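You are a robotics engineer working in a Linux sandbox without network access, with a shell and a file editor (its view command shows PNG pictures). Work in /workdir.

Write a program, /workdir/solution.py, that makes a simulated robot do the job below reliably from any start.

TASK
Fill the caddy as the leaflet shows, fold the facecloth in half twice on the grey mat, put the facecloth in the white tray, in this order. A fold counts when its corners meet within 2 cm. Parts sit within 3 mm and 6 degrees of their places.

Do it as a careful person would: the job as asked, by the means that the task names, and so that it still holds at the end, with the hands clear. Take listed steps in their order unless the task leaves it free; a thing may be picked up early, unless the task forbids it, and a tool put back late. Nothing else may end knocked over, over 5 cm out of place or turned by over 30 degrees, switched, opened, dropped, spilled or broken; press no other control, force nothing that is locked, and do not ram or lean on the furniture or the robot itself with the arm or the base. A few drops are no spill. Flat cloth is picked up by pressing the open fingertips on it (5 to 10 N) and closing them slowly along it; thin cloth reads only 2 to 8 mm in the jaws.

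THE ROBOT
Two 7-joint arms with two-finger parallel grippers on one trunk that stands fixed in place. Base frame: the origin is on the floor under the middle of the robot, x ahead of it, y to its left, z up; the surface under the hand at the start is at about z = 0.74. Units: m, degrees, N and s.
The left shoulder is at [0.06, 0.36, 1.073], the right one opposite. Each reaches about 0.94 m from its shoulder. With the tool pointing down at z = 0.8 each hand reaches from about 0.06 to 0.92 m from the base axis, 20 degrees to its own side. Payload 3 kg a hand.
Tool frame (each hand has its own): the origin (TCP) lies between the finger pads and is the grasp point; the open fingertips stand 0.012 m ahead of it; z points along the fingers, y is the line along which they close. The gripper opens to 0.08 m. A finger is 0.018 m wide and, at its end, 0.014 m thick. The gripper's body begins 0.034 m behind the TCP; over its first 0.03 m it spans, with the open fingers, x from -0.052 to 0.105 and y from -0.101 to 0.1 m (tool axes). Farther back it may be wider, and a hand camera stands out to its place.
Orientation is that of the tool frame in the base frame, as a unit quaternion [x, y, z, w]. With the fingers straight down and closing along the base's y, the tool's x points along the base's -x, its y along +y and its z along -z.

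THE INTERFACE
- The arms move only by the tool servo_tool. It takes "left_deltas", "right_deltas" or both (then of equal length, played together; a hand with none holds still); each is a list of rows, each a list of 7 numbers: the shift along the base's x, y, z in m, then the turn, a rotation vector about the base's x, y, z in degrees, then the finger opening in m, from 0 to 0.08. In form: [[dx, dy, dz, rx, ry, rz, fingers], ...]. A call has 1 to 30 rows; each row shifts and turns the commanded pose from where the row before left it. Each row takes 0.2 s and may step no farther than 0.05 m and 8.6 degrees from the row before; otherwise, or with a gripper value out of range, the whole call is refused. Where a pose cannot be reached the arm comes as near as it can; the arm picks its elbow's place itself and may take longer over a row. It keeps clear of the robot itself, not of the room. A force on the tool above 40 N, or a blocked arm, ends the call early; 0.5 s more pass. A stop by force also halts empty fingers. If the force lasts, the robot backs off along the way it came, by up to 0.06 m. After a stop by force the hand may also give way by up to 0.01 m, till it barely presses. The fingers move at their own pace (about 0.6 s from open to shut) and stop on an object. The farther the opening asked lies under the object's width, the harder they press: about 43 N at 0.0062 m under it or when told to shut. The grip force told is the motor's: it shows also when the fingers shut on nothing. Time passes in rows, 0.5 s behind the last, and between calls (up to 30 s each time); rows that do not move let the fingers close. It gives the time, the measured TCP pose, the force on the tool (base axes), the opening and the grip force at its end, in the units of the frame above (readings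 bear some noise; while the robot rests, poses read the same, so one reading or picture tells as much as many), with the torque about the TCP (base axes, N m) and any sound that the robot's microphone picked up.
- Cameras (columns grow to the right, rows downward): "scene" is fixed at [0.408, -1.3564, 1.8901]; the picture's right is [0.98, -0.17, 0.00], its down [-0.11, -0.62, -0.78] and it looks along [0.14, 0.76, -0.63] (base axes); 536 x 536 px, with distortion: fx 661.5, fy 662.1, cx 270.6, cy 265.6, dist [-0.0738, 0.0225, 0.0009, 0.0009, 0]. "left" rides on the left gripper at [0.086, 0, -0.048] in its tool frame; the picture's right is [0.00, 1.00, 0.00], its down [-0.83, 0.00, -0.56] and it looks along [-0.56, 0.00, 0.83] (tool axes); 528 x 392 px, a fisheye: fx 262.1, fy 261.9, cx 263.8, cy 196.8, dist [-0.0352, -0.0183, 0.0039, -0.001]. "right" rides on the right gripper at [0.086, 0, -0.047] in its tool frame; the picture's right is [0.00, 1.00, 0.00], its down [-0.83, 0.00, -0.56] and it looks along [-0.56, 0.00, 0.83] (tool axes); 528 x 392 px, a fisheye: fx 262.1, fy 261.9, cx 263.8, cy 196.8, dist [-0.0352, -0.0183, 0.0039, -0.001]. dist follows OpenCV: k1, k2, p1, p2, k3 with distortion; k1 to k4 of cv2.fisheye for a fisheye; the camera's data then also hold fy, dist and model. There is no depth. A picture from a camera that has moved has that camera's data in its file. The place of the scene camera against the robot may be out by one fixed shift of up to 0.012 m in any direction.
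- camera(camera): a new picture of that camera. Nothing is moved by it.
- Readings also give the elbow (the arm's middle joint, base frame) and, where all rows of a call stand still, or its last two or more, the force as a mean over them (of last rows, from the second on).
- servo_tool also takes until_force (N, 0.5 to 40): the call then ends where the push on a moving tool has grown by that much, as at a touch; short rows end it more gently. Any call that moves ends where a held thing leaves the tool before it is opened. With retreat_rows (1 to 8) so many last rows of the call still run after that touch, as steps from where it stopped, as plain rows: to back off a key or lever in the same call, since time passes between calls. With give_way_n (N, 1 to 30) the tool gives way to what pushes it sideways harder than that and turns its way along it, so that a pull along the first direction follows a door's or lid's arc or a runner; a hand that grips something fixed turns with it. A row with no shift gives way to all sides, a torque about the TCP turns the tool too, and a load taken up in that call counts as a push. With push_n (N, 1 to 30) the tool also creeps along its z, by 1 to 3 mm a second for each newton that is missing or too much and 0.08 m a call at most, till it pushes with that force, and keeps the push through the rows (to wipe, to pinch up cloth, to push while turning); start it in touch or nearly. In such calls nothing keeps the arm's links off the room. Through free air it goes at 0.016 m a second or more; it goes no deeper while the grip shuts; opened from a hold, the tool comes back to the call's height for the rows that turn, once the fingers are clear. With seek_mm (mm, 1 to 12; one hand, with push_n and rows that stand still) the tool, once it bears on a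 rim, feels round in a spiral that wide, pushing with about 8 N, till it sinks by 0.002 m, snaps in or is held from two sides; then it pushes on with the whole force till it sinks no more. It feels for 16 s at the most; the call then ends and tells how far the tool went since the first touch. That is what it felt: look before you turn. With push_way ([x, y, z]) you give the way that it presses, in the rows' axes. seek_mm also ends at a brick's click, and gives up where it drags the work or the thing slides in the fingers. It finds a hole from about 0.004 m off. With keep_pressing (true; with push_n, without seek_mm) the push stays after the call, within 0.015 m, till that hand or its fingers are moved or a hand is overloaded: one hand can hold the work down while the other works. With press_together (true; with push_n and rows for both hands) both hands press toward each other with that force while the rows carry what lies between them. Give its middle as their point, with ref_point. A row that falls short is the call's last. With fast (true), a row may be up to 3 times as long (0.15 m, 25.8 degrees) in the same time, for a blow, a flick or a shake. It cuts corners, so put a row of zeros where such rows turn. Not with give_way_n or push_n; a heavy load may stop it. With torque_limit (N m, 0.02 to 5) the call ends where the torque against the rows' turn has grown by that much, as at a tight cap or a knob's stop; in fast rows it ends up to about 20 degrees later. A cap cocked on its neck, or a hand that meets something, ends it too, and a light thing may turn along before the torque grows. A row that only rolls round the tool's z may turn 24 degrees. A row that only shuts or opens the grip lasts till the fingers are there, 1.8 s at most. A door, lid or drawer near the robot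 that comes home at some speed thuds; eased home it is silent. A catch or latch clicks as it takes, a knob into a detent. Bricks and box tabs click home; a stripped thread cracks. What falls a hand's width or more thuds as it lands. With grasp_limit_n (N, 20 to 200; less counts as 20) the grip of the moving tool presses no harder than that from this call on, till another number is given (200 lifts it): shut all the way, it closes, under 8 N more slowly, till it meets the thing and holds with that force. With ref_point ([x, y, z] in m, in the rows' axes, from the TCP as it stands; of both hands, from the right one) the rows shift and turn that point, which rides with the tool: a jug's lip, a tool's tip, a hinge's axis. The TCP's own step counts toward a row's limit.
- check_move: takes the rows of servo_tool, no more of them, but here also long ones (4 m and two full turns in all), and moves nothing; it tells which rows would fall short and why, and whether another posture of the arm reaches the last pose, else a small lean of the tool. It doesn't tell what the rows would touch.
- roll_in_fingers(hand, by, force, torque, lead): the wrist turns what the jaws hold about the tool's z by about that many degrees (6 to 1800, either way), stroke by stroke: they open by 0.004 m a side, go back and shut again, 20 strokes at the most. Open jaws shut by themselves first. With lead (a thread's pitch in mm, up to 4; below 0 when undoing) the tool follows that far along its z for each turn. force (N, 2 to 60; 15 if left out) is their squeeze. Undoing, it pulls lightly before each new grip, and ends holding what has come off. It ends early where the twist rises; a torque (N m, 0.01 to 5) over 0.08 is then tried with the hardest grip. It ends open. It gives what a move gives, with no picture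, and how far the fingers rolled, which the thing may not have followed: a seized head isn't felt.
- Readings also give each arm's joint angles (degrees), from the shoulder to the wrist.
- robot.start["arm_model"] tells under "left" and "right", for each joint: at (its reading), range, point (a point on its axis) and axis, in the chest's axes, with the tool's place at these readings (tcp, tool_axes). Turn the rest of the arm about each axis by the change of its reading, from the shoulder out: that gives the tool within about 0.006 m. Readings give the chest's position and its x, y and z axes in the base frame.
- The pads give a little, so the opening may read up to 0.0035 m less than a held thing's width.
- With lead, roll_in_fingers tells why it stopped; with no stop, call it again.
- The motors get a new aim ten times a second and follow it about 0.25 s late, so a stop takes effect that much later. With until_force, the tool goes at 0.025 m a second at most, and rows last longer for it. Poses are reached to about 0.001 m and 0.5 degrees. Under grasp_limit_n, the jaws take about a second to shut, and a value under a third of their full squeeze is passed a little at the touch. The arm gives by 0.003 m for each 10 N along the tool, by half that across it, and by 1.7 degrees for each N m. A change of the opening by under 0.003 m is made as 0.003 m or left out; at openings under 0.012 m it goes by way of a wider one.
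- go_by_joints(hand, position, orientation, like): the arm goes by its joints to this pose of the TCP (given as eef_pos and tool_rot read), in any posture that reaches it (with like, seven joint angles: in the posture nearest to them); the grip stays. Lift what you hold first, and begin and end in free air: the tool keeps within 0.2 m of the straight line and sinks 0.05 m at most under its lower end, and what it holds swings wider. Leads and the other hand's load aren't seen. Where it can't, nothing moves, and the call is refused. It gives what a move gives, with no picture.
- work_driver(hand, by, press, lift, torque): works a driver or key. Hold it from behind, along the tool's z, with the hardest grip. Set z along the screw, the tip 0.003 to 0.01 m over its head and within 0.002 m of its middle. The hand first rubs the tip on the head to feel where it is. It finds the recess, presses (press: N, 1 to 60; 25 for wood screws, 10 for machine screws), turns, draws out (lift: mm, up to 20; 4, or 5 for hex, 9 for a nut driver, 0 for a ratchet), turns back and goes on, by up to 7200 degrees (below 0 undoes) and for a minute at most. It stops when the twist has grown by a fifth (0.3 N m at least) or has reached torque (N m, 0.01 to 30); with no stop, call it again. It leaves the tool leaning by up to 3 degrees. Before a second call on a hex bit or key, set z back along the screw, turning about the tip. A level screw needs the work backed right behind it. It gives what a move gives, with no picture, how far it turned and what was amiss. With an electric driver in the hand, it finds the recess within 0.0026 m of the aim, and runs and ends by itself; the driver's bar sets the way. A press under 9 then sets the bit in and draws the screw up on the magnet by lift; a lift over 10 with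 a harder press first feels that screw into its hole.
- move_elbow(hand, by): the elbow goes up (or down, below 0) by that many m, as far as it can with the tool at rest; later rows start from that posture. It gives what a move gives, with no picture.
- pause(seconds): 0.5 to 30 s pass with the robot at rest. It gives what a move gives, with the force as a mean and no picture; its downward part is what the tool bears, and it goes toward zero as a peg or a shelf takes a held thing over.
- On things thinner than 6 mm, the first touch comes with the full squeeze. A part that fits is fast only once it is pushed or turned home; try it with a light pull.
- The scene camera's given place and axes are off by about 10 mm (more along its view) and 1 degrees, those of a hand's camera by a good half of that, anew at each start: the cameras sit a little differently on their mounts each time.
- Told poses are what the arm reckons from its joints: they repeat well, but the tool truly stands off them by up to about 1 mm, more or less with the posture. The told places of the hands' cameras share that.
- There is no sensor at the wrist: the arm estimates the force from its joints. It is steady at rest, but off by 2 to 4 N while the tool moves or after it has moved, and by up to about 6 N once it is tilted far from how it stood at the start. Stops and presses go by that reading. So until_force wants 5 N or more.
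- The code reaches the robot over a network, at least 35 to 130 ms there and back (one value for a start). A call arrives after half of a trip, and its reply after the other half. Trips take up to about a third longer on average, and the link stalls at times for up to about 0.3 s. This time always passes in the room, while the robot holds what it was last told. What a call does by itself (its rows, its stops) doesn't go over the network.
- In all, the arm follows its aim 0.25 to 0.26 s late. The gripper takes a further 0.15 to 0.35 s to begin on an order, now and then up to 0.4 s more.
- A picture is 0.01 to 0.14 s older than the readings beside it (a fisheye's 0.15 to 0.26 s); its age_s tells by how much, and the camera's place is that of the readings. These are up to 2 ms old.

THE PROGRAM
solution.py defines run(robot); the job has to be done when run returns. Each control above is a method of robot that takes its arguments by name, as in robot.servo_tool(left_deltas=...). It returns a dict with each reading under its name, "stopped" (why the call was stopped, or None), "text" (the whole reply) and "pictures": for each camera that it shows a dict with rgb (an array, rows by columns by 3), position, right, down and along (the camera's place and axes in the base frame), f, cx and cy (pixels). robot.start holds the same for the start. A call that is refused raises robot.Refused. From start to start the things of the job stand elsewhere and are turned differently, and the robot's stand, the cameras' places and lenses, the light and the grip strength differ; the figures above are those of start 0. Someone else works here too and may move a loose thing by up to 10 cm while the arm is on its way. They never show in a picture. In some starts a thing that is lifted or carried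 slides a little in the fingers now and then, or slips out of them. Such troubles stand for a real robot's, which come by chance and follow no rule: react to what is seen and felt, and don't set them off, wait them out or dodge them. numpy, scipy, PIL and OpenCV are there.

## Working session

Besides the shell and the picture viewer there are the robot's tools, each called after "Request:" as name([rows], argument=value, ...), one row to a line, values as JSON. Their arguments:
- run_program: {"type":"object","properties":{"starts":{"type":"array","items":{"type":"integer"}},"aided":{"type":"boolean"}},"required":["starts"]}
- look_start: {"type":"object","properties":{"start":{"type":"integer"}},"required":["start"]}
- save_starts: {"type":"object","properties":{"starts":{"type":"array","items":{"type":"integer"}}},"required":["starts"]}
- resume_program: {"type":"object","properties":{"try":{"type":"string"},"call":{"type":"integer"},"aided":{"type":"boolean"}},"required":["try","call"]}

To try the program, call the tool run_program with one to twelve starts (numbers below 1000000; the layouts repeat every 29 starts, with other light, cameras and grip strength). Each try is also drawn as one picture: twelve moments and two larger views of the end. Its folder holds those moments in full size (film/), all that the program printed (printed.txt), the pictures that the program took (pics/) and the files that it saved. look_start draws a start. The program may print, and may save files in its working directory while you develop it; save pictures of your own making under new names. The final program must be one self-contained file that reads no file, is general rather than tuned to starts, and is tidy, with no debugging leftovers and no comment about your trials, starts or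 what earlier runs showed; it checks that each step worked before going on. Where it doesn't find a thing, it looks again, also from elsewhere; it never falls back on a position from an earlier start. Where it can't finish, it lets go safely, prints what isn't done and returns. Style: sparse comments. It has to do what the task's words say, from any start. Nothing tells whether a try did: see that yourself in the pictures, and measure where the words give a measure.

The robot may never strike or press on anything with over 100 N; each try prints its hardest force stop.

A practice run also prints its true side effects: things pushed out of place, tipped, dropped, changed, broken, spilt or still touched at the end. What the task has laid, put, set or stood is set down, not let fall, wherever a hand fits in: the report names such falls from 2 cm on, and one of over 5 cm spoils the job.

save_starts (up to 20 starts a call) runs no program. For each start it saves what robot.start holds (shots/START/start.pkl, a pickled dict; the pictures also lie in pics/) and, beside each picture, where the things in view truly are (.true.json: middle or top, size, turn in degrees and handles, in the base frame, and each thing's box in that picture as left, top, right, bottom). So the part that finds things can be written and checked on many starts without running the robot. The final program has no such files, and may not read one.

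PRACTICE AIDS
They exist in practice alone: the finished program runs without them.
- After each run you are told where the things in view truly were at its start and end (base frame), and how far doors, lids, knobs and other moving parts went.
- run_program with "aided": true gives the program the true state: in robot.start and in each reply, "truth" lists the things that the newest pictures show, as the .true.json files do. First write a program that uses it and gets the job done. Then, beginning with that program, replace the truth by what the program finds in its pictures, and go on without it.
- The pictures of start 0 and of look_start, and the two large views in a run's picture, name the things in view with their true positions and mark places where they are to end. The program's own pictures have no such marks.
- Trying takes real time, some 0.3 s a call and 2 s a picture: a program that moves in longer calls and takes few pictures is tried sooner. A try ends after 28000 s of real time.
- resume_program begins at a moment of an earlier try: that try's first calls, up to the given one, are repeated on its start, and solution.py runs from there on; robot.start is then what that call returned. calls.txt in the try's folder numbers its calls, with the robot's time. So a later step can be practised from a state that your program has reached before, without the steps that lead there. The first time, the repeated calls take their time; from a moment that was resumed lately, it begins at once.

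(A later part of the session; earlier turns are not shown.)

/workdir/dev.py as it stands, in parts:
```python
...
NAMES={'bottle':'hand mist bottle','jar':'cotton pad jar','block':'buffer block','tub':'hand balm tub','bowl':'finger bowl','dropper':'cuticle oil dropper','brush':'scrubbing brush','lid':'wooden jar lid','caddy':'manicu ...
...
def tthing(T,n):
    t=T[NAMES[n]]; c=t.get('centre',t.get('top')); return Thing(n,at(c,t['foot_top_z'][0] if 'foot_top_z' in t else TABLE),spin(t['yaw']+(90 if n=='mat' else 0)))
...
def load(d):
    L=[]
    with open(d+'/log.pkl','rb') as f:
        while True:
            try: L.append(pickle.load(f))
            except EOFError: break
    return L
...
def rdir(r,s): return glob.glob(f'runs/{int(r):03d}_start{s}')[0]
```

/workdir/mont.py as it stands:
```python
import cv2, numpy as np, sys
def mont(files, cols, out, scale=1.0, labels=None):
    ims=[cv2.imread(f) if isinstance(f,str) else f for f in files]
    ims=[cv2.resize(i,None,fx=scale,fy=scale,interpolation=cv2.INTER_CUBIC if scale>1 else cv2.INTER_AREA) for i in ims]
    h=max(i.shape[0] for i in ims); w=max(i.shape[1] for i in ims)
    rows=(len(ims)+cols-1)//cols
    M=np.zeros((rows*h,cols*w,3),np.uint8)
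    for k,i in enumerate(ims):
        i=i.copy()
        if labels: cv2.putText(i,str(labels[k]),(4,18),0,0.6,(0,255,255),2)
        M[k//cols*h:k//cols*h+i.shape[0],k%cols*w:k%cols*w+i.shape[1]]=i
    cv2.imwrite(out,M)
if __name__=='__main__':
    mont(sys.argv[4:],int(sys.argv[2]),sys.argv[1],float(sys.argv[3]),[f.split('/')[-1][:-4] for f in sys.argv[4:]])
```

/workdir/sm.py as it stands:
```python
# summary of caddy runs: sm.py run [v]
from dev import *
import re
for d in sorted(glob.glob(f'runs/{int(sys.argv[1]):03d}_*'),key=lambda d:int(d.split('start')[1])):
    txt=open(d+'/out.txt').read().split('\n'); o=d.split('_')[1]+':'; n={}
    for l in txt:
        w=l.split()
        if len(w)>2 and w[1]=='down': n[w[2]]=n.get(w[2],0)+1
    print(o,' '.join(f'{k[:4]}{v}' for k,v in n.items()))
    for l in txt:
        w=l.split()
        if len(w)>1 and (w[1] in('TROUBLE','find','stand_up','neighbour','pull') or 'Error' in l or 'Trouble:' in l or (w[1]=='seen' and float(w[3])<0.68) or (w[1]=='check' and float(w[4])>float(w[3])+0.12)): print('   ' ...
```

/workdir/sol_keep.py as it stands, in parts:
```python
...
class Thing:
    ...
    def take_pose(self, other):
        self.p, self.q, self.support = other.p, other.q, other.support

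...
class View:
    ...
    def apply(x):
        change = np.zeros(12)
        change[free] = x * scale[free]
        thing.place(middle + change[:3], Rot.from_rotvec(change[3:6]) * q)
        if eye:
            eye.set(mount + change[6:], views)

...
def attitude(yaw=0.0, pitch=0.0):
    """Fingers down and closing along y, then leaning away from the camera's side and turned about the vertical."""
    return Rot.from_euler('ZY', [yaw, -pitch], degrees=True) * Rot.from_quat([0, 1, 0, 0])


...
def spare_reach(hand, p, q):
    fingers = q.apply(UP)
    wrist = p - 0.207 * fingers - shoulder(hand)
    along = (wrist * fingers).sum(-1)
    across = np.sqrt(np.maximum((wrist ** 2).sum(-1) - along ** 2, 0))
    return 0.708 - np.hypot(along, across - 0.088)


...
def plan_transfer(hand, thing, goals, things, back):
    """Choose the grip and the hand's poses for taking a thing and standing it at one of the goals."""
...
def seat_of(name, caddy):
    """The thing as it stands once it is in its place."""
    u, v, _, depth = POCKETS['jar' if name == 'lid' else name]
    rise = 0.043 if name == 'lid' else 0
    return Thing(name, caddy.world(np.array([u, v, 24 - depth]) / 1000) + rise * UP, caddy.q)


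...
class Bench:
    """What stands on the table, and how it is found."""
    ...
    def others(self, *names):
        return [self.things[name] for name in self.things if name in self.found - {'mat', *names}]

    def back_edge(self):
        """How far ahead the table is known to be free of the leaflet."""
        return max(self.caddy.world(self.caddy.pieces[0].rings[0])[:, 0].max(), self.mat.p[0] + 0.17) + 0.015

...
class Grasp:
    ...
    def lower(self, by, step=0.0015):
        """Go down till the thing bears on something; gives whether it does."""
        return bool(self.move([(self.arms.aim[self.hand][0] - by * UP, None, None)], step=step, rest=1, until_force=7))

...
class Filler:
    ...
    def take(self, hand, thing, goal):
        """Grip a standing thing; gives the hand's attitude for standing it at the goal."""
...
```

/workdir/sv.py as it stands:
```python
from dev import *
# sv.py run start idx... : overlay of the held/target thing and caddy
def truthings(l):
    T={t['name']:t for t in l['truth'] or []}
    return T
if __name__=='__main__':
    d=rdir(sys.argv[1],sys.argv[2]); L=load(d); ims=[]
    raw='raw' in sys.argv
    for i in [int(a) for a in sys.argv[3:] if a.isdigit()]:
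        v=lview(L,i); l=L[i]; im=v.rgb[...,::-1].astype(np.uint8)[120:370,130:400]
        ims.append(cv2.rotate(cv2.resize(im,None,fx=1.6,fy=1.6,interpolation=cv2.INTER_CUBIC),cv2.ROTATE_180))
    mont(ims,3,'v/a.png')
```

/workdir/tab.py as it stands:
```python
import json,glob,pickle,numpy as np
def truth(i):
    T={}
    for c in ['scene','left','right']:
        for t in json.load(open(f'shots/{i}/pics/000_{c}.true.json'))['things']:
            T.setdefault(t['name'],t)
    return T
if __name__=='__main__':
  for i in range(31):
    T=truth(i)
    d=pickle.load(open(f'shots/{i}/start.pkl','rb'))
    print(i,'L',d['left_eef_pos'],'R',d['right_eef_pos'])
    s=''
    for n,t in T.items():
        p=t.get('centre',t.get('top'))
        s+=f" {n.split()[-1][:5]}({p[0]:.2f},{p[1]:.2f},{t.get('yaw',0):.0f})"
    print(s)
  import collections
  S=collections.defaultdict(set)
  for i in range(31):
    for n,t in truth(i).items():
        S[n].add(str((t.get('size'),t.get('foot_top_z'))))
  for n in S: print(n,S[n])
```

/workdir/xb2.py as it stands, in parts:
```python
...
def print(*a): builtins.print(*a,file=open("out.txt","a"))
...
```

```bash
cd /workdir; cat runs/045_start3/out.txt
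```

```text
go cmd [ 0.  0. 50.] err [-1.   0.4 -0.3] rot [0.   0.11 0.11] F [-1.7, 0.3, -0.9] 3.8
down cmd [0. 0. 0.] err [-0.5  0.3  0. ] rot [0.   0.   0.11] F [-0.2, 0.7, 0.8] 5.7
step0 cmd [0.4 0.  0. ] err [-0.9  0.2  0.2] rot [0.   0.   0.11] F [-0.4, 0.7, 1.0] 6.7
step0 cmd [0.8 0.  0. ] err [-0.7  1.1 -0.1] rot [0.   0.   0.11] F [-0.7, 0.6, -0.3] 7.8
step0 cmd [1.2 0.  0. ] err [-1.2  1.1 -0.1] rot [0.   0.   0.11] F [-0.7, 0.6, -0.3] 8.8
step0 cmd [1.6 0.  0. ] err [-0.8  0.1 -0.2] rot [0.   0.   0.11] F [-1.2, -0.2, -0.7] 9.8
step0 cmd [1.2 0.  0. ] err [-0.4  0.1 -0.1] rot [0.   0.   0.11] F [-1.1, -0.1, -0.6] 10.9
step0 cmd [0.8 0.  0. ] err [-0.7  0.7 -0.1] rot [0.   0.   0.11] F [-0.5, 0.1, -0.7] 11.9
step0 cmd [0.4 0.  0. ] err [-0.2  0.4 -0.1] rot [0.   0.   0.11] F [-0.5, 0.1, -1.4] 13.0
step0 cmd [0. 0. 0.] err [-0.5  0.4 -0.3] rot [0.   0.   0.11] F [-1.9, 1.3, -1.6] 14.0
step0 cmd [-0.4  0.   0. ] err [-0.1  0.4 -0.4] rot [0.   0.   0.11] F [-1.6, 1.1, -1.6] 15.1
step0 cmd [-0.8  0.   0. ] err [-0.5 -0.  -0.4] rot [0.   0.   0.11] F [-1.0, 1.2, -1.6] 16.1
step0 cmd [-0.4  0.   0. ] err [-0.1  0.4 -0.1] rot [0.   0.   0.11] F [-1.6, 1.1, -0.8] 17.2
step0 cmd [0. 0. 0.] err [-0.7  0.6 -0.3] rot [0.   0.   0.11] F [-1.6, 0.8, -0.9] 18.2
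step1 cmd [0.  0.4 0. ] err [-0.7  0.2 -0.3] rot [0.   0.   0.11] F [-1.7, 0.9, -0.8] 19.3
step1 cmd [0.  0.8 0. ] err [-1.   0.7 -0.2] rot [0.   0.   0.11] F [-0.1, 0.8, -0.9] 20.3
step1 cmd [0.  1.2 0. ] err [-1.   0.2 -0.1] rot [0.   0.   0.11] F [0.0, 0.8, -0.9] 21.3
step1 cmd [0.  1.6 0. ] err [-0.2  0.4 -0.6] rot [0.   0.   0.11] F [-1.2, 0.6, -0.6] 22.4
step1 cmd [0.  1.2 0. ] err [-0.2  0.7 -0.5] rot [0.   0.   0.11] F [-1.0, 0.5, -0.5] 23.4
step1 cmd [0.  0.8 0. ] err [-0.2  1.1 -0.5] rot [0.   0.   0.11] F [-1.0, 0.6, -0.6] 24.4
step1 cmd [0.  0.4 0. ] err [-0.2  0.4 -0.6] rot [0.   0.   0.11] F [-0.3, 1.1, -0.2] 25.5
step1 cmd [0. 0. 0.] err [-0.2  0.9 -0.7] rot [0.   0.   0.11] F [-0.2, 0.8, -0.1] 26.5
step1 cmd [ 0.  -0.4  0. ] err [-0.6 -0.3 -0.6] rot [0.   0.   0.11] F [-0.6, 0.5, 0.2] 27.6
step1 cmd [ 0.  -0.8  0. ] err [-0.6  0.1 -0.6] rot [0.   0.   0.11] F [-0.4, 0.6, 0.0] 28.7
step1 cmd [ 0.  -0.4  0. ] err [-0.6 -0.3 -0.6] rot [0.   0.   0.11] F [-0.5, 0.4, 0.2] 29.7
step1 cmd [0. 0. 0.] err [-1.   0.4 -0.7] rot [0.   0.   0.11] F [0.3, -0.5, -0.5] 30.8
bob cmd [0. 0. 0.] err [-1.   0.3 -0.3] rot [0.   0.   0.11] F [-0.3, 0.3, -0.4] 32.4
bob cmd [0. 0. 0.] err [-0.9  0.3 -0.3] rot [0.   0.   0.11] F [1.3, -0.1, 0.0] 34.0
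bob cmd [0. 0. 0.] err [-0.9  0.3 -0.4] rot [0.   0.   0.11] F [0.1, -0.7, 0.4] 35.7
creep cmd [ 0.   0.  -4.5] err [-0.9  0.2 -0.4] rot [0.   0.   0.11] F [0.7, -0.1, 0.7] 37.0
creep cmd [ 0.  0. -9.] err [-0.6  0.4 -0.7] rot [0.   0.   0.11] F [0.8, -0.1, 0.5] 38.2
creep cmd [  0.    0.  -13.5] err [-0.6  0.3 -0. ] rot [0.   0.   0.11] F [0.9, -0.2, 0.1] 39.5
creep cmd [  0.   0. -18.] err [-0.7 -0.  -0.6] rot [0.   0.   0.11] F [0.0, 0.0, -0.7] 40.8
up cmd [0. 0. 0.] err [-0.8  0.5 -0.8] rot [0.   0.   0.11] F [0.0, 1.3, -1.4] 41.8
bob x cmd [0.4 0.  0. ] err [-0.7  0.7 -0.5] rot [0.   0.   0.11] F [-0.3, 0.2, 0.1] 43.8
bob x cmd [0.8 0.  0. ] err [-1.   0.7 -0.2] rot [0.   0.   0.11] F [-1.2, -0.1, -0.5] 46.0
bob x cmd [1.2 0.  0. ] err [-0.2  0.1  0.2] rot [0.   0.   0.11] F [1.2, -0.2, -0.3] 48.1
bob x cmd [1.6 0.  0. ] err [-0.5  0.2  0.1] rot [0.   0.   0.11] F [0.5, 0.4, -1.3] 50.1
bob y cmd [1.6 0.4 0. ] err [-0.5 -0.1 -0.2] rot [0.   0.   0.11] F [-1.3, 0.3, -0.4] 52.2
bob y cmd [1.6 0.8 0. ] err [-0.3  0.6 -0. ] rot [0.   0.   0.11] F [-1.0, 0.6, 1.6] 54.2
bob y cmd [1.6 1.2 0. ] err [-0.3  0.2 -0.3] rot [0.   0.   0.11] F [0.8, 0.1, -0.1] 56.3
bob y cmd [1.6 1.6 0. ] err [-0.7  0.3 -0.3] rot [0.   0.   0.11] F [0.0, -0.5, 0.6] 58.4
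rest cmd [1.6 1.6 0. ] err [-0.7  0.3 -0.3] rot [0.   0.   0.11] F [0.0, -0.5, 0.7] 60.2
rest cmd [1.6 1.6 0. ] err [-0.7  0.3 -0.3] rot [0.   0.   0.11] F [0.1, -0.5, 0.4] 61.8
```

```bash
cd /workdir; cat > xs.py <<'E'
def run(robot):
    import numpy as np
    from scipy.spatial.transform import Rotation as Rot
    np.set_printoptions(precision=1,suppress=True,linewidth=200)
    f=open('out.txt','w')
    st=robot.servo_tool(left_deltas=[[0]*7]); p0=np.array(st['left_eef_pos']); 
    def mv(rows,tag,**k):
        nonlocal st
        st=robot.servo_tool(left_deltas=[[*r,0,0,0,0] for r in rows],**k)
        if tag: print(tag,(np.array(st['left_eef_pos'])-p0)*1000,'F',st['left_contact_force'],st['left_opening'],st['time'],(st['stopped'] or '')[:200],file=f); f.flush()
    def tr():
        T=robot.camera(camera='left')['truth']
        for t in T:
            if t['name'] in (NAME,'manicure caddy'): print('    ',t['name'],t.get('centre'),t.get('tilt'),t.get('yaw'),t.get('foot_top_z'),file=f)
    Z=[(0,0,0)]
    tr()
    for off in ((0.002,0),(-0.002,0),(0,0.002),(0.0015,-0.0015),(-0.003,-0.002)):
        d=p0+(*off,-H)-st['left_eef_pos']; mv([d/3]*3+Z,'over')
        mv([(0,0,-0.0015)]*8,'touch',until_force=6)
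        mv(Z*2,'seek',push_n=8,seek_mm=4,push_way=[0,0,-1]); print('   ',[l for l in st['text'].split('\n') if 'seek' in l.lower() or 'touch' in l.lower()],file=f)
        tr()
        mv([(0,0,0.005)]*4+Z,'up')
NAME='scrubbing brush'; H=0.014
E
cp xs.py solution.py
```

```text
(no output)
```

Request:
resume_program(try="044_start3", call=151, aided=true)

```text
start 3: the program ran to its end; ended at 355 s after 27 calls; force stops 0; side effects: mc brush is still touched; picture: runs/046_start3/film.png
truly, at the start (base frame, m): manicure caddy middle [0.776, 0.211, 0.752], turned -96.0 degrees; hand mist bottle middle [0.568, 0.383, 0.783], turned 156.0 degrees; cotton pad jar middle [0.571, 0.227, 0.765], turned 38.0 degrees; buffer block middle [0.747, 0.382, 0.782], turned 96.0 degrees; hand balm tub middle [0.645, 0.261, 0.766], turned 168.0 degrees; finger bowl middle [0.561, 0.314, 0.757], turned -100.0 degrees; cuticle oil dropper middle [0.657, 0.135, 0.775], turned 173.0 degrees; scrubbing brush middle [0.562, 0.109, 0.752], turned -53.0 degrees; wooden jar lid middle [0.581, -0.396, 0.753], turned -5.0 degrees; facecloth middle [0.739, -0.105, 0.743], its own corners [[0.591, 0.05, 0.743], [0.594, -0.252, 0.743], [0.878, -0.254, 0.743], [0.874, 0.047, 0.744]], 100% lying open; grey mat top [0.695, -0.11, 0.74], turned -90.0 degrees; tray top [0.822, -0.437, 0.744], turned -79.0 degrees
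truly, at the end (base frame, m): manicure caddy middle [0.761, 0.219, 0.752], turned -95.0 degrees; hand mist bottle middle [0.801, 0.301, 0.794], turned 142.0 degrees; cotton pad jar middle [0.793, 0.238, 0.777], turned -66.0 degrees; buffer block middle [0.789, 0.176, 0.79], turned -5.0 degrees; hand balm tub middle [0.785, 0.128, 0.778], turned 163.0 degrees; finger bowl middle [0.561, 0.314, 0.757], turned -100.0 degrees; cuticle oil dropper middle [0.657, 0.135, 0.775], turned 173.0 degrees; scrubbing brush middle [0.734, 0.152, 0.791], turned -95.0 degrees; wooden jar lid middle [0.793, 0.237, 0.808], turned 56.0 degrees; facecloth middle [0.739, -0.105, 0.743], its own corners [[0.591, 0.05, 0.743], [0.594, -0.252, 0.743], [0.878, -0.254, 0.743], [0.874, 0.047, 0.744]], 100% lying open; grey mat top [0.695, -0.11, 0.74], turned -90.0 degrees; tray top [0.822, -0.437, 0.744], turned -79.0 degrees; manicure leaflet middle [1.049, -0.035, 0.873], turned -92.0 degrees; white tray middle [0.822, -0.437, 0.755], turned -79.0 degrees
```

```bash
cd /workdir; cat runs/046_start3/out.txt | cut -c1-330
```

```text
     manicure caddy [0.776, 0.211, 0.752] 0 -96.0 [0.74, 0.764]
     scrubbing brush [0.737, 0.152, 0.794] 0 -96.0 [0.781, 0.806]
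over [  1.7   0.2 -13.6] F [0.0, 0.3, -1.0] 0.0633 261.5 
touch [  1.9   0.5 -17.3] F [-0.9, 2.1, 0.3] 0.0633 263.2 stopped in row 5 (left hand): the force on the tool changed by as much as was asked; the commanded pose now lies on the row's line, as far along as the tool got
seek [ -0.6   0.9 -23.4] F [0.1, -0.1, 0.7] 0.0633 268.0 stopped in row 2 (left hand): it sank and bears again, or is held from two sides; the commanded pose is now the measured one
    ['the left tool went since the first touch: [-0.0026, 0.0007, -0.006]']
     manicure caddy [0.776, 0.211, 0.752] 0 -96.0 [0.74, 0.764]
     scrubbing brush [0.736, 0.153, 0.77] 0 -96.0 [0.758, 0.782]
up [-1.1  1.2 -4.1] F [-0.1, 0.5, -3.9] 0.0633 270.0 
over [ -2.    0.3 -13.9] F [0.0, 1.0, -0.7] 0.0633 271.5 
touch [ -1.4   0.  -23.4] F [0.3, -1.9, 0.4] 0.0633 274.1 stopped in row 8 (left hand): the force on the tool changed by as much as was asked; the commanded pose now lies on the row's line, as far along as the tool got
seek [-11.9   3.4 -23.6] F [5.7, -8.0, 10.4] 0.0634 286.1 
    ['the left tool went since the first touch: [-0.0104, 0.0034, -0.0002]']
     manicure caddy [0.766, 0.213, 0.752] 0 -96.0 [0.74, 0.764]
     scrubbing brush [0.725, 0.156, 0.77] 0 -95.0 [0.758, 0.782]
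up [-14.    9.2 -11.2] F [-1.2, -1.0, -6.1] 0.0633 287.9 
over [ -0.3   1.9 -13.2] F [0.4, 0.2, -1.0] 0.0633 289.3 
touch [ -0.4   1.7 -17.7] F [1.6, 0.5, -0.2] 0.0633 291.0 stopped in row 5 (left hand): the force on the tool changed by as much as was asked; the commanded pose now lies on the row's line, as far along as the tool got
seek [ -1.3   1.9 -17.9] F [-1.1, -3.7, 7.5] 0.0633 308.2 
    ['the left tool went since the first touch: [-0.0009, 0.0, 0.0]']
     manicure caddy [0.761, 0.219, 0.752] 0 -95.0 [0.74, 0.764]
     scrubbing brush [0.736, 0.154, 0.776] 0 -94.0 [0.764, 0.788]
up [-1.3  4.  -2.6] F [-0.7, 0.4, -1.7] 0.0633 310.0 
over [  1.1  -1.8 -14. ] F [0.4, 0.7, -0.8] 0.0633 311.5 
touch [  1.1  -1.1 -17.6] F [0.3, 1.1, -0.4] 0.0633 313.3 stopped in row 6 (left hand): the force on the tool changed by as much as was asked; the commanded pose now lies on the row's line, as far along as the tool got
seek [  2.1  -0.4 -17.8] F [-3.1, -1.0, 9.1] 0.0633 330.5 
    ['the left tool went since the first touch: [0.001, 0.001, 0.0]']
     manicure caddy [0.761, 0.219, 0.752] 0 -95.0 [0.74, 0.764]
     scrubbing brush [0.739, 0.152, 0.776] 0 -95.0 [0.764, 0.788]
up [ 2.3  0.9 -3.1] F [0.1, 0.4, -2.5] 0.0634 332.3 
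over [ -2.8  -1.9 -13.5] F [-0.7, -1.7, -1.2] 0.0633 333.7 
touch [ -2.8  -1.9 -17.6] F [-0.5, -1.1, 0.6] 0.0633 335.5 stopped in row 6 (left hand): the force on the tool changed by as much as was asked; the commanded pose now lies on the row's line, as far along as the tool got
seek [ -3.   -2.9 -17.8] F [-0.3, -1.7, 6.8] 0.0633 352.8 
    ['the left tool went since the first touch: [-0.0003, -0.0008, 0.0]']
     manicure caddy [0.761, 0.219, 0.752] 0 -95.0 [0.74, 0.764]
     scrubbing brush [0.734, 0.15, 0.776] 0 -94.0 [0.764, 0.788]
up [-3.4 -0.9 -2.5] F [0.0, -0.1, -0.9] 0.0634 354.6 
```

```bash
cd /workdir; sed -n 168,176p runs/044_start3/calls.txt; cat > xs.py <<'E'
def run(robot):
    import numpy as np
    np.set_printoptions(precision=1,suppress=True,linewidth=200)
    f=open('out.txt','w')
    st=robot.start
    def mv(rows,op,tag,**k):
        nonlocal st
        st=robot.servo_tool(left_deltas=[[*r,0,0,0,op] for r in rows],**k)
        if tag: print(tag,(np.array(st['left_eef_pos']))*1000,'F',st['left_contact_force'],st['left_opening'],st['time'],(st['stopped'] or '')[:200],file=f); f.flush()
        T=robot.camera(camera='left')['truth']
        for t in T:
            if t['name'] in (NAME,'manicure caddy'): print('    ',t['name'],t.get('centre'),t.get('tilt'),t.get('yaw'),t.get('foot_top_z'),file=f)
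    Z=[(0,0,0)]
    mv(Z,0,'rest')
    mv(Z*4,0.075,'open')
    mv([(0,0,0.005)]*2,0.075,'up')
    mv([(0,0,0.005)]*2,0.075,'up')
NAME='scrubbing brush'; H=0.014
E
cp xs.py solution.py
```

```text
168 277.6 s servo_tool
169 278.7 s servo_tool
170 279.8 s servo_tool
171 280.8 s servo_tool
172 283.3 s servo_tool
173 285.3 s servo_tool
174 286.9 s servo_tool
175 287.1 s camera
176 290.6 s servo_tool
```

Request:
resume_program(try="044_start3", call=172, aided=true)

```text
start 3: the program ran to its end; ended at 289 s after 8 calls; force stops 0; side effects: none; picture: runs/047_start3/film.png
truly, at the start (base frame, m): manicure caddy middle [0.776, 0.211, 0.752], turned -96.0 degrees; hand mist bottle middle [0.568, 0.383, 0.783], turned 156.0 degrees; cotton pad jar middle [0.571, 0.227, 0.765], turned 38.0 degrees; buffer block middle [0.747, 0.382, 0.782], turned 96.0 degrees; hand balm tub middle [0.645, 0.261, 0.766], turned 168.0 degrees; finger bowl middle [0.561, 0.314, 0.757], turned -100.0 degrees; cuticle oil dropper middle [0.657, 0.135, 0.775], turned 173.0 degrees; scrubbing brush middle [0.562, 0.109, 0.752], turned -53.0 degrees; wooden jar lid middle [0.581, -0.396, 0.753], turned -5.0 degrees; facecloth middle [0.739, -0.105, 0.743], its own corners [[0.591, 0.05, 0.743], [0.594, -0.252, 0.743], [0.878, -0.254, 0.743], [0.874, 0.047, 0.744]], 100% lying open; grey mat top [0.695, -0.11, 0.74], turned -90.0 degrees; tray top [0.822, -0.437, 0.744], turned -79.0 degrees
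truly, at the end (base frame, m): manicure caddy middle [0.776, 0.211, 0.752], turned -96.0 degrees; hand mist bottle middle [0.817, 0.293, 0.794], turned 147.0 degrees; cotton pad jar middle [0.809, 0.229, 0.777], turned -66.0 degrees; buffer block middle [0.805, 0.168, 0.79], turned -6.0 degrees; hand balm tub middle [0.8, 0.12, 0.778], turned 160.0 degrees; finger bowl middle [0.561, 0.314, 0.757], turned -100.0 degrees; cuticle oil dropper middle [0.657, 0.135, 0.775], turned 173.0 degrees; scrubbing brush middle [0.736, 0.152, 0.77], turned -97.0 degrees; wooden jar lid middle [0.809, 0.23, 0.808], turned 57.0 degrees; facecloth middle [0.739, -0.105, 0.743], its own corners [[0.591, 0.05, 0.743], [0.594, -0.252, 0.743], [0.878, -0.254, 0.743], [0.874, 0.047, 0.744]], 100% lying open; grey mat top [0.695, -0.11, 0.74], turned -90.0 degrees; tray top [0.822, -0.437, 0.744], turned -79.0 degrees; manicure leaflet middle [1.049, -0.035, 0.873], turned -92.0 degrees; white tray middle [0.822, -0.437, 0.755], turned -79.0 degrees
```

```bash
cd /workdir; cat runs/047_start3/out.txt | cut -c1-330; ls runs/047_start3/pics | tail
```

```text
rest [732.2 152.6 783.8] F [-0.5, -0.4, 3.0] 0.0633 284.1 
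     manicure caddy [0.776, 0.211, 0.752] 0 -96.0 [0.74, 0.764]
     scrubbing brush [0.736, 0.152, 0.77] 0 -97.0 [0.758, 0.782]
open [732.1 152.6 781.7] F [-0.2, 0.5, 0.6] 0.0753 286.3 
     manicure caddy [0.776, 0.211, 0.752] 0 -96.0 [0.74, 0.764]
     scrubbing brush [0.736, 0.152, 0.77] 0 -97.0 [0.758, 0.782]
up [732.1 152.7 791.7] F [0.5, -1.3, -2.8] 0.0753 287.5 
     manicure caddy [0.776, 0.211, 0.752] 0 -96.0 [0.74, 0.764]
     scrubbing brush [0.736, 0.152, 0.77] 0 -97.0 [0.758, 0.782]
up [732.5 152.6 802. ] F [-0.8, 0.5, -1.4] 0.0753 288.6 
     manicure caddy [0.776, 0.211, 0.752] 0 -96.0 [0.74, 0.764]
     scrubbing brush [0.736, 0.152, 0.77] 0 -97.0 [0.758, 0.782]
208_left.json
208_left.png
211_left.json
211_left.png
213_left.json
213_left.png
215_left.json
215_left.png
```

```bash
cd /workdir; cat > t10.py <<'E'
from dev import *
for s in (3,4,8,1,10,0):
  L=load(rdir(44,s))
  for i,l in enumerate(L):
    if l['thing']=='brush' and l['tag'] in('put_in',):
        t={a['name']:a for a in l['truth']}.get(NAMES['brush']); print(s,i,l['tag'],t['centre'],t['tilt'],t['foot_top_z'],l['st']['left_eef_pos'])
E
python3 t10.py; python3 sv.py 44 3 44 45; grep -h "brush" runs/044_start[48]/out.txt | grep "down\|plan\|seen"
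```

```text
3 45 put_in [0.736, 0.152, 0.77] 0 [0.758, 0.782] [0.7325, 0.1533, 0.8377]
3 57 put_in [0.736, 0.152, 0.77] 0 [0.758, 0.782] [0.733, 0.1524, 0.8367]
4 50 put_in [0.813, 0.198, 0.77] 0 [0.758, 0.782] [0.8089, 0.1966, 0.8391]
4 63 put_in [0.813, 0.198, 0.77] 0 [0.758, 0.782] [0.808, 0.1975, 0.8367]
4 75 put_in [0.813, 0.198, 0.77] 0 [0.758, 0.782] [0.809, 0.1973, 0.8376]
8 84 put_in [0.831, 0.287, 0.77] 0 [0.758, 0.782] [0.8271, 0.2869, 0.8399]
10 60 put_in [0.756, 0.164, 0.77] 0 [0.758, 0.782] [0.7509, 0.1645, 0.8365]
283.0 plan brush (0.026, 0.066, 90, -0.004) 0.009 0.008
306.0 down brush 0 [-0.  -0.1  9.6] [0.2 0.  0.1] 0.297
309.7 seen brush 0.906 [2.2 0.1 0. ]
343.4   pic 54 call 200 set_down brush
361.3 plan brush (0.026, 0.066, 90, -0.004) 0.015 0.008
386.0 down brush 0 [ 0.3 -0.8  8.9] [ 0.3 -0.9  4.9] -0.192
392.9 down brush 1 [ 1.1 -0.3  9.2] [ 1.3 -0.3  6. ] 0.169
399.3 down brush 2 [ 0.6 -0.9  8.9] [-0.4 -0.7  4.6] -0.174
402.4 down brush 3 [-0.2 -0.7  8.8] [ 0.2 -0.7  5. ] -0.174
409.0 down brush 4 [-1.2 -0.3  8.7] [-0.2 -0.3 -0.1] 0.169
412.9 seen brush 0.566 [ 0.4 -0.4  0. ]
448.1   pic 67 call 261 set_down brush
466.1 plan brush (0.026, 0.066, 90, -0.004) 0.015 0.008
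491.1 down brush 0 [-0.4  0.1  9.1] [-0.3  0.4 -0.1] -0.086
494.9 seen brush 0.75 [0.2 0.2 0.1]
413.1 plan brush (0.026, 0.066, 90, -0.004) 0.015 0.008
438.1 down brush 0 [ 0.4 -0.   8.2] [0.3 0.2 5.9] 0.095
444.6 down brush 1 [ 0.8 -0.7  9.8] [ 0.6 -0.6  6.3] -0.189
450.6 down brush 2 [ 0.4 -0.2  9.6] [ 0.2 -0.8  5.8] -0.193
456.3 down brush 3 [-0.2 -0.7  8.5] [-0.1 -0.7  5.5] -0.193
462.6 down brush 4 [-0.8 -0.4  8.7] [-1.  -0.3  0.5] -0.193
466.3 seen brush 0.685 [-0.8 -0.3 -0.5]
```

View /workdir/v/a.png

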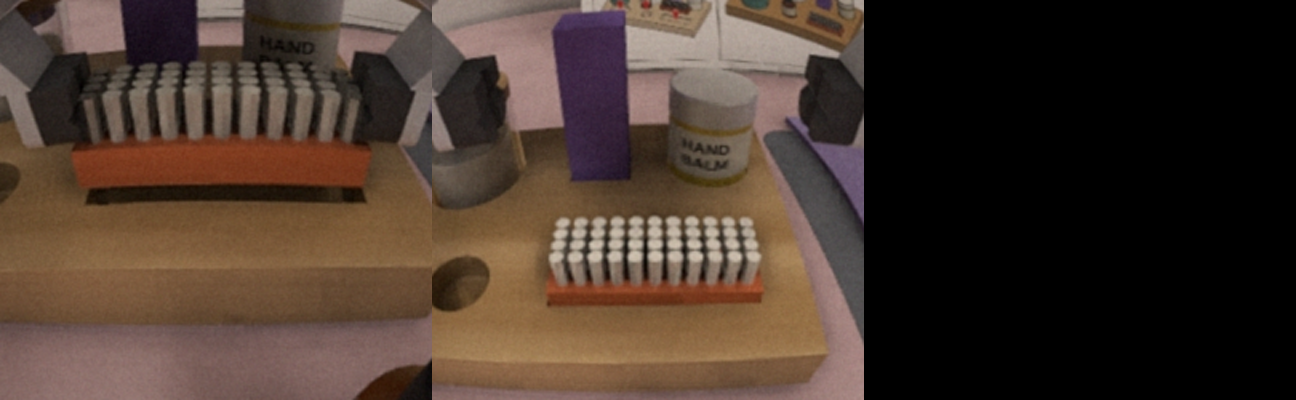

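```bash
cd /workdir; python3 sm.py 44 | grep -v "check\|seen" | cut -c1-150 | awk '/^start/{p=($1=="start1:"||$1=="start10:"||$1=="start0:")} p' | head -70; python3 sm.py 42 | grep -v "check\|seen" | cut -c1-150 | head -50
```

```text
start0: bott1 jar1 tub1 bloc3
    184.7 find block 0.0 0.47 [756.6 385.5 804. ] 13.765
    201.1 find block 0.0 0.526 [757.3 385.7 809. ] 19.186
    201.1 stand_up block [757.3 385.7 809. ] 19.186 (0.072, 0.025, 0, 0) 0.034 0.062 0.03 0.045 [565.7 210. 740. ] [ 0.2 0.3 -0.9] [ 0. 0. -1.]
    220.1 TROUBLE the block was missed
    234.0 find block 0.0 0.46 [756.1 391.3 799.4] 15.542
    251.7 find block 0.0 0.495 [758.5 392.8 778.5] 73.965
    251.7 TROUBLE the block was not found
    268.4 find block 0.0 0.481 [756.2 388.7 805.4] 14.133
    286.4 find block 0.0 0.482 [762.2 382. 790.5] 13.784
    286.4 TROUBLE the block was not found
    302.7 find block 0.0 0.452 [756.3 389.4 799.9] 14.944
    320.9 find block 0.0 0.565 [762.6 376.5 791. ] 21.763
    320.9 stand_up block [762.6 376.5 791. ] 21.763 (0.072, 0.025, 0, 0) 0.015 0.062 0.03 0.045 [565.7 210. 740. ] [ 0.2 0.3 -0.9] [ 0. 0. -1.]
    359.9 find block 0.0 0.957 [609. 203.1 752. ] 91.78
    359.9 stand_up block [609. 203.1 752. ] 88.22 (0.072, 0.025, 0, 0) 0.004 0.018 0.019 0.044 [605.7 250. 740. ] [-0.6 0.2 -0.8] [ 0.8 0. -0.6]
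    452.4 find block 0.0 0.504 [760.8 362.3 805.5] 161.58
    452.4 stand_up block [760.8 362.3 805.5] 18.42 (0.072, 0.025, 0, 0) 0.015 0.062 0.039 0.045 [565.7 210. 740. ] [-0.3 0.1 -0.9] [ 0. 0. -1.]
    492.0 find block 0.0 0.881 [525.1 209.6 752. ] 89.967
    <run_path>.Trouble: the block could not be put in its place
start1: 
    65.6 TROUBLE the bottle slipped out
    76.6 find bottle 0.0 0.727 [812.4 302.4 776.1] 94.015
    76.6 stand_up bottle [812.4 302.4 776.1] 94.015 (0.076, 0.018, 0, 0) -0.008 0.022 -0.035 0.046 [685.4 610. 740. ] [ 0.3 0.6 -0.7] [ 0.7 0.3 -0.6]
    76.6 TROUBLE there is no room to take the bottle
    97.2 find bottle 0.0 0.855 [812.4 302.3 775.9] 94.417
    97.2 stand_up bottle [812.4 302.3 775.9] 94.417 (0.076, 0.018, 0, 0) -0.008 0.022 -0.035 0.046 [685.4 610. 740. ] [ 0.3 0.6 -0.7] [ 0.7 0.3 -0.6]
    97.2 TROUBLE there is no room to take the bottle
    118.0 find bottle 0.0 0.854 [812.5 302.2 775.7] 94.473
    118.0 stand_up bottle [812.5 302.2 775.7] 94.473 (0.076, 0.018, 0, 0) -0.008 0.022 -0.035 0.046 [685.4 610. 740. ] [ 0.4 0.6 -0.7] [ 0.7 0.3 -0.6]
    118.0 TROUBLE there is no room to take the bottle
    138.6 find bottle 0.0 0.862 [812.5 302.6 775.6] 94.517
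    138.6 stand_up bottle [812.5 302.6 775.6] 94.517 (0.076, 0.018, 0, 0) -0.007 0.022 -0.031 0.046 [685.4 610. 740. ] [ 0.3 0.6 -0.7] [ 0.7 0.3 -0.6]
    138.6 TROUBLE there is no room to take the bottle
    158.7 find bottle 0.0 0.819 [812.8 302.4 774.8] 94.956
    158.7 stand_up bottle [812.8 302.4 774.8] 94.956 (0.076, 0.018, 0, 0) -0.01 0.022 -0.043 0.046 [685.4 610. 740. ] [ 0.3 0.7 -0.7] [ 0.7 0.3 -0.6]
    158.7 TROUBLE there is no room to take the bottle
    179.0 find bottle 0.0 0.86 [812.7 302.6 775.4] 94.321
    179.0 stand_up bottle [812.7 302.6 775.4] 94.321 (0.076, 0.018, 0, 0) -0.009 0.022 -0.04 0.046 [685.4 610. 740. ] [ 0.4 0.6 -0.7] [ 0.7 0.3 -0.6]
    179.0 TROUBLE there is no room to take the bottle
    199.0 find bottle 0.0 0.867 [812.5 302.3 776. ] 94.281
    <run_path>.Trouble: the bottle could not be put in its place
start10: bott1 jar1 tub1 bloc1 lid1 brus24
    82.7 TROUBLE the jar has moved
    268.2 TROUBLE the brush slipped out
    279.6 find brush 0.0 0.946 [756.5 164.6 772.9] 4.259
    279.6 stand_up brush [756.5 164.6 772.9] 4.259 (0.026, 0.066, 90, -0.004) 0.007 0.014 0.03 0.039 [565.6 170. 740. ] [ 0.1 0. -1. ] [ 0.1 -0.1 -1. 
    378.9 find brush 0.0 0.969 [756.4 164.8 772.8] 8.001
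    378.9 stand_up brush [756.4 164.8 772.8] 8.001 (0.026, 0.066, 90, -0.004) 0.009 0.013 0.034 0.038 [565.6 170. 740. ] [ 0.2 -0. -1. ] [ 0.2 -0.2 -0
    542.2 TROUBLE the brush does not go into its place
    582.7 TROUBLE the brush slipped out
    593.9 find brush 0.0 0.912 [756.5 164.7 772.3] 5.762
    593.9 stand_up brush [756.5 164.7 772.3] 5.762 (0.026, 0.066, 90, -0.004) 0.009 0.013 0.034 0.038 [565.6 170. 740. ] [ 0.2 0. -1. ] [ 0.2 -0.2 -0.
    615.6 TROUBLE the brush was missed
    <run_path>.Trouble: the brush could not be put in its place
start1: bott1
    <run_path>.Trouble: stopped in row 2 (left hand): the held thing left the tool; the commanded pose is now the measured one
start2: bott1 jar1 tub1 bloc1 lid1 brus1 drop2 bowl1
start3: bott1
    <run_path>.Trouble: the jar could not be picked up
start8: bott1
    <run_path>.Trouble: the jar could not be picked up
start10: 
    <run_path>.Trouble: stopped in row 4 (left hand): the held thing left the tool; the commanded pose is now the measured one
start11: bott1 jar1 tub1 bloc1 lid1 brus19 drop1 bowl1
```

```bash
cd /workdir; grep -B6 -A1 "slipped" runs/044_start1/out.txt runs/044_start10/out.txt | cut -c1-220; tail -12 runs/042_start1/out.txt | head -3;  grep -B5 "Traceback" runs/042_start1/out.txt runs/042_start10/out.txt | cut -c1-220; grep "down brush" runs/044_start10/out.txt | head -30
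```

```text
runs/044_start1/out.txt-56.9   pic 12 call 29 take bottle
runs/044_start1/out.txt-56.9 there bottle 0.908 [-0.2 -0.   0. ]
runs/044_start1/out.txt-61.5   pic 13 call 33 take bottle
runs/044_start1/out.txt-61.5 there bottle 0.917 [0.1 0.1 0. ]
runs/044_start1/out.txt-61.5 held bottle [-0.7  0.5 75.8]
runs/044_start1/out.txt-65.6   call 35 carry l [0.8208, 0.3724, 0.8575] F[-1.0, 0.1, -0.1] op0.0 g19.2 stopped in row 6 (left hand): the held thing left the tool; 
runs/044_start1/out.txt:65.6 TROUBLE the bottle slipped out
runs/044_start1/out.txt-70.6   pic 14 call 38 find bottle
--
runs/044_start10/out.txt-260.8 there brush 0.64 [0.1 0.1 0. ]
runs/044_start10/out.txt-260.8 held brush [-1.9  0.8 26. ]
runs/044_start10/out.txt-265.8   pic 47 call 161 seat brush
runs/044_start10/out.txt-265.8 check brush 0.72 0.8 [ 0.2 -0.   0.1] 0.318
runs/044_start10/out.txt-265.8 over brush [ 0.4  0.1 24.4] 0.97 [-0.1  0.1  0. ]
runs/044_start10/out.txt-268.2   call 162 line_up l [0.752, 0.164, 0.7952] F[1.3, 1.2, 0.2] op0.0331 g0.0 stopped in row 5 (left hand): the held thing left the tool; 
runs/044_start10/out.txt:268.2 TROUBLE the brush slipped out
runs/044_start10/out.txt-273.6   pic 48 call 165 find brush
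--
runs/044_start10/out.txt-574.5   pic 80 call 373 take brush
runs/044_start10/out.txt-574.5 there brush 0.724 [-0.8  0.2  0. ]
runs/044_start10/out.txt-579.3   pic 81 call 377 take brush
runs/044_start10/out.txt-579.3 there brush 0.64 [0.5 1.2 0. ]
runs/044_start10/out.txt-579.3 held brush [-2.6  0.8 26.8]
runs/044_start10/out.txt-582.7   call 378 carry l [0.7204, 0.1643, 0.8856] F[0.2, -0.1, -0.3] op0.0274 g0.0 stopped in row 10 (left hand): the held thing left the tool;
runs/044_start10/out.txt:582.7 TROUBLE the brush slipped out
runs/044_start10/out.txt-587.6   pic 82 call 381 find brush
    if q is not None and self.seat(thing, q):
                         ~~~~~~~~~^^^^^^^^^^
  File "solution.py", line 790, in seat
runs/042_start1/out.txt-85.1   pic 19 call 52 take jar
runs/042_start1/out.txt-89.9 before jar [-4.1 -0.3 40.9] 0.288
runs/042_start1/out.txt-89.9   pic 20 call 56 take jar
runs/042_start1/out.txt-89.9 held jar [-2.9 -0.6 41. ] 0.299
runs/042_start1/out.txt-93.5   call 58 carry l [0.8174, 0.3098, 0.8716] F[-1.7, -0.9, -0.6] op0.0095 g0.1 stopped in row 2 (left hand): the held thing left the tool; 
runs/042_start1/out.txt:93.5 Traceback (most recent call last):
--
runs/042_start10/out.txt-56.5   pic 12 call 29 take bottle
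runs/042_start10/out.txt-61.5 before bottle [ 0.1 -0.3 75.7] 0.602
runs/042_start10/out.txt-61.5   pic 13 call 33 take bottle
runs/042_start10/out.txt-61.5 held bottle [-0.1  0.4 75.7] 0.579
runs/042_start10/out.txt-63.3   call 34 carry l [0.6069, 0.3345, 0.9138] F[0.3, 0.6, -0.5] op0.0 g34.4 stopped in row 4 (left hand): the held thing left the tool; 
runs/042_start10/out.txt:63.3 Traceback (most recent call last):
302.8   pic 51 call 177 set_down brush
343.0 down brush 0 [-0.4  0.   8.4] [-0.2 -0.3  5. ] -0.308
348.4 down brush 1 [ 0.9 -0.1  9. ] [ 0.8 -0.1  5.5] -0.225
354.2 down brush 2 [ 0.7 -0.1  8.3] [ 0.7 -0.7  5.1] -0.225
359.9 down brush 3 [ 0.1 -1.5  9. ] [ 0.4 -0.9  5. ] -0.235
365.4 down brush 4 [-0.8 -0.1  8.9] [-0.4 -0.   0.1] -0.224
402.6   pic 64 call 239 set_down brush
442.9 down brush 0 [0.3 0.4 9.7] [0.2 0.3 5.8] -0.112
449.1 down brush 1 [0.6 0.  8.8] [0.8 0.3 5.7] -0.107
454.9 down brush 2 [ 0.7 -0.2  9.3] [1.  0.2 6. ] 0.116
460.5 down brush 3 [-0.7 -1.1  8.3] [ 0.1 -1.2  5.8] -0.014
466.2 down brush 4 [-1.1  0.6  8.2] [-1.   0.3  6.3] -0.019
472.0 down brush 5 [-0.9  1.5  9.7] [-0.4  1.6  6. ] -0.014
477.9 down brush 6 [0.4 1.1 9.6] [0.4 0.7 5.4] 0.345
483.8 down brush 7 [2.3 0.3 9.4] [2.6 0.1 6.1] -0.24
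489.4 down brush 8 [-2.2  1.1  8.9] [-1.9  1.1  6.2] -0.24
495.1 down brush 9 [ 1.  -2.   9.3] [ 0.3 -1.9  6. ] 0.332
498.8 down brush 10 [0.1 1.5 8.9] [0.1 2.  6. ] 0.004
503.5 down brush 11 [-1.  -1.4  8.8] [-0.4 -1.5  6. ] -0.127
508.2 down brush 12 [1.5 0.8 9.1] [1.6 1.2 6. ] -0.121
514.0 down brush 13 [-1.5 -0.7  9.2] [-1.  -1.1  6.1] 0.098
519.5 down brush 14 [ 1.4 -0.1  8.9] [ 1.6 -0.1  6.1] 0.004
525.2 down brush 15 [-0.5  1.6  8.8] [-0.3  1.5  6. ] 0.009
530.2 down brush 16 [ 0.1 -1.7  9.3] [ 0.5 -2.   6.2] -0.127
536.0 down brush 17 [0.2 1.4 8.5] [0.8 2.3 6.3] 0.461
541.3 down brush 18 [-1.1 -0.8  8.9] [-1.1 -0.9  6.2] -0.116
548.9   pic 75 call 358 set_down brush
```

```bash
cd /workdir; cat > t5.py <<'E'
from dev import *
def world(s):
    T=truth0(s); th={}
    for n in NAMES:
        if NAMES[n] in T: th[n]=tthing(T,n)
    return th
if __name__=='__main__':
  for s in range(29):
    th=world(s); b=Bench(None); b.things.update(th); b.caddy,b.mat=th['caddy'],th['mat']; b.found=set(th)
    o=f'{s:2d} caddy {b.caddy.p[:2]} {b.caddy.yaw:.0f}'
    for n in ORDER:
        if n not in th: o+=' no '+n; continue
        t=th[n]
        if n=='lid' and spare_reach('left',t.p+0.03*UP,attitude())<0: t.p=np.array([b.mat.p[0]-0.05,np.clip(0,b.mat.p[1]-.06,b.mat.p[1]+.07),TABLE+PLY])
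        g=seat_of(n,b.caddy); grip,take,put,_=plan_transfer('left',t,[g],b.others(n),b.back_edge())
        sp=spare_reach('left',put.p,put.q); sp2=spare_reach('left',put.p+0.035*UP,put.q); lean=np.degrees(np.arccos(-put.q.apply(UP)[2]))
        if sp<0.004 or min(take.room,put.room)<0.005 or lean>12: o+=f' | {n} spare {sp*1000:.0f} lean {lean:.0f} room {take.room*1000:.0f},{put.room*1000:.0f}'
        t.take_pose(g)
    print(o)
E
python3 t5.py
```

```text
 0 caddy [0.79 0.34] 83 | brush spare 13 lean 0 room 16,4
 1 caddy [0.79 0.29] -92 | brush spare 137 lean 15 room 10,6
 2 caddy [0.78 0.41] 62 | brush spare 9 lean 5 room 15,4
 3 caddy [0.78 0.21] -96
 4 caddy [0.84 0.26] -82 | jar spare 9 lean 15 room 19,16 | tub spare 11 lean 20 room 15,18 | block spare 15 lean 15 room 60,3
 5 caddy [0.82 0.37] -85 | block spare 2 lean 5 room 32,23
 6 caddy [0.82 0.25] 96 | brush spare 9 lean 0 room 15,4 | bowl spare 5 lean 10 room 24,1
 7 caddy [0.8  0.16] 81 | brush spare 5 lean 5 room 15,1 | bowl spare 10 lean 10 room 24,1
 8 caddy [0.85 0.35] -78 | jar spare 10 lean 20 room 26,16 | tub spare 7 lean 20 room 31,18 | block spare 9 lean 15 room 42,3
 9 caddy [0.82 0.33] 90 | brush spare 6 lean 5 room 15,1 | bowl spare 2 lean 5 room 25,5
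10 caddy [0.79 0.23] -85
11 caddy [0.79 0.37] -84
12 caddy [0.8  0.25] -95 | tub spare 12 lean 15 room 19,18
13 caddy [0.82 0.27] -90 | jar spare 15 lean 15 room 20,16 | block spare 6 lean 5 room 48,4
14 caddy [0.82 0.17] -93 | jar spare 12 lean 15 room 24,16 | tub spare 18 lean 20 room 23,18 | block spare 19 lean 15 room 38,3 | brush spare 11 lean 10 room 14,4
15 caddy [0.79 0.3 ] -96
16 caddy [0.75 0.22] 92
17 caddy [0.83 0.34] -87 | tub spare 21 lean 15 room 32,18 | block spare 16 lean 10 room 20,4
18 caddy [0.79 0.15] -87 | tub spare 20 lean 15 room 18,18 | block spare 10 lean 5 room 48,4
19 caddy [0.8  0.15] -94 | tub spare 16 lean 15 room 20,18 | block spare 17 lean 10 room 50,4
20 caddy [0.85 0.37] 89 | brush spare 9 lean 15 room 14,-4 | bowl spare 15 lean 15 room 24,1
21 caddy [0.81 0.32] -99
22 caddy [0.8  0.28] -98
23 caddy [0.79 0.38] -93
24 caddy [0.79 0.26] -85
25 caddy [0.78 0.33] -97 | jar spare 79 lean 15 room 30,16
26 caddy [0.79 0.29] -79
27 caddy [0.8  0.34] 77 | brush spare 3 lean 5 room 15,4
28 caddy [0.81 0.35] -97/workdir/t5.py:16: RuntimeWarning: invalid value encountered in arccos
  sp=spare_reach('left',put.p,put.q); sp2=spare_reach('left',put.p+0.035*UP,put.q); lean=np.degrees(np.arccos(-put.q.apply(UP)[2]))
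```

```bash
cd /workdir; cat > xs0.py <<'E'
def run(robot):
    import numpy as np
    from scipy.spatial.transform import Rotation as Rot
    np.set_printoptions(precision=1,suppress=True,linewidth=200)
    f=open('out.txt','w')
    st=robot.servo_tool(left_deltas=[[0]*7]); p0=np.array(st['left_eef_pos']); 
    def mv(rows,tag,**k):
        nonlocal st
        st=robot.servo_tool(left_deltas=[[*r,0,0,0,0] for r in rows],**k)
        if tag: print(tag,(np.array(st['left_eef_pos'])-p0)*1000,'F',st['left_contact_force'],st['left_opening'],st['time'],(st['stopped'] or '')[30:90],file=f); f.flush()
    def tr():
        T={t['name']:t for t in robot.camera(camera='left')['truth']}
        t=T[NAME]; print('    ',t.get('centre'),'tilt',t.get('tilt'),t.get('yaw'),t.get('foot_top_z'),'caddy',T['manicure caddy']['centre'],file=f)
    Z=[(0,0,0)]
    tr()
    for off in ((0.002,0),(-0.002,0),(0,0.002),(0.0015,-0.0015)):
        d=p0+(*off,-0.014)-st['left_eef_pos']; mv([d/3]*3+Z,'')
        mv([(0,0,-0.0015)]*7,'touch',until_force=6)
        if st['stopped']: mv(Z*2,'seek',push_n=8,seek_mm=4,push_way=[0,0,-1])
        tr()
        d=p0[2]-st['left_eef_pos'][2]; mv([(0,0,d/6)]*6+Z,'')
E
(cat xs0.py; echo "NAME='buffer block'") > solution.py
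```

```text
(no output)
```

Request:
resume_program(try="044_start3", call=93, aided=true)

```text
start 3: the program ran to its end; ended at 201 s after 20 calls; force stops 0; side effects: mc buffer is still touched; picture: runs/048_start3/film.png
truly, at the start (base frame, m): manicure caddy middle [0.776, 0.211, 0.752], turned -96.0 degrees; hand mist bottle middle [0.568, 0.383, 0.783], turned 156.0 degrees; cotton pad jar middle [0.571, 0.227, 0.765], turned 38.0 degrees; buffer block middle [0.747, 0.382, 0.782], turned 96.0 degrees; hand balm tub middle [0.645, 0.261, 0.766], turned 168.0 degrees; finger bowl middle [0.561, 0.314, 0.757], turned -100.0 degrees; cuticle oil dropper middle [0.657, 0.135, 0.775], turned 173.0 degrees; scrubbing brush middle [0.562, 0.109, 0.752], turned -53.0 degrees; wooden jar lid middle [0.581, -0.396, 0.753], turned -5.0 degrees; facecloth middle [0.739, -0.105, 0.743], its own corners [[0.591, 0.05, 0.743], [0.594, -0.252, 0.743], [0.878, -0.254, 0.743], [0.874, 0.047, 0.744]], 100% lying open; grey mat top [0.695, -0.11, 0.74], turned -90.0 degrees; tray top [0.822, -0.437, 0.744], turned -79.0 degrees
truly, at the end (base frame, m): manicure caddy middle [0.776, 0.211, 0.752], turned -96.0 degrees; hand mist bottle middle [0.817, 0.292, 0.794], turned 147.0 degrees; cotton pad jar middle [0.809, 0.229, 0.777], turned -66.0 degrees; buffer block middle [0.808, 0.167, 0.824], turned -6.0 degrees; hand balm tub middle [0.8, 0.12, 0.778], turned 160.0 degrees; finger bowl middle [0.561, 0.314, 0.757], turned -100.0 degrees; cuticle oil dropper middle [0.657, 0.135, 0.775], turned 173.0 degrees; scrubbing brush middle [0.562, 0.109, 0.752], turned -53.0 degrees; wooden jar lid middle [0.581, -0.396, 0.753], turned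 -5.0 degrees; facecloth middle [0.739, -0.105, 0.743], its own corners [[0.591, 0.05, 0.743], [0.594, -0.252, 0.743], [0.878, -0.254, 0.743], [0.874, 0.047, 0.744]], 100% lying open; grey mat top [0.695, -0.11, 0.74], turned -90.0 degrees; tray top [0.822, -0.437, 0.744], turned -79.0 degrees; manicure leaflet middle [1.049, -0.035, 0.873], turned -92.0 degrees; white tray middle [0.822, -0.437, 0.755], turned -79.0 degrees
```

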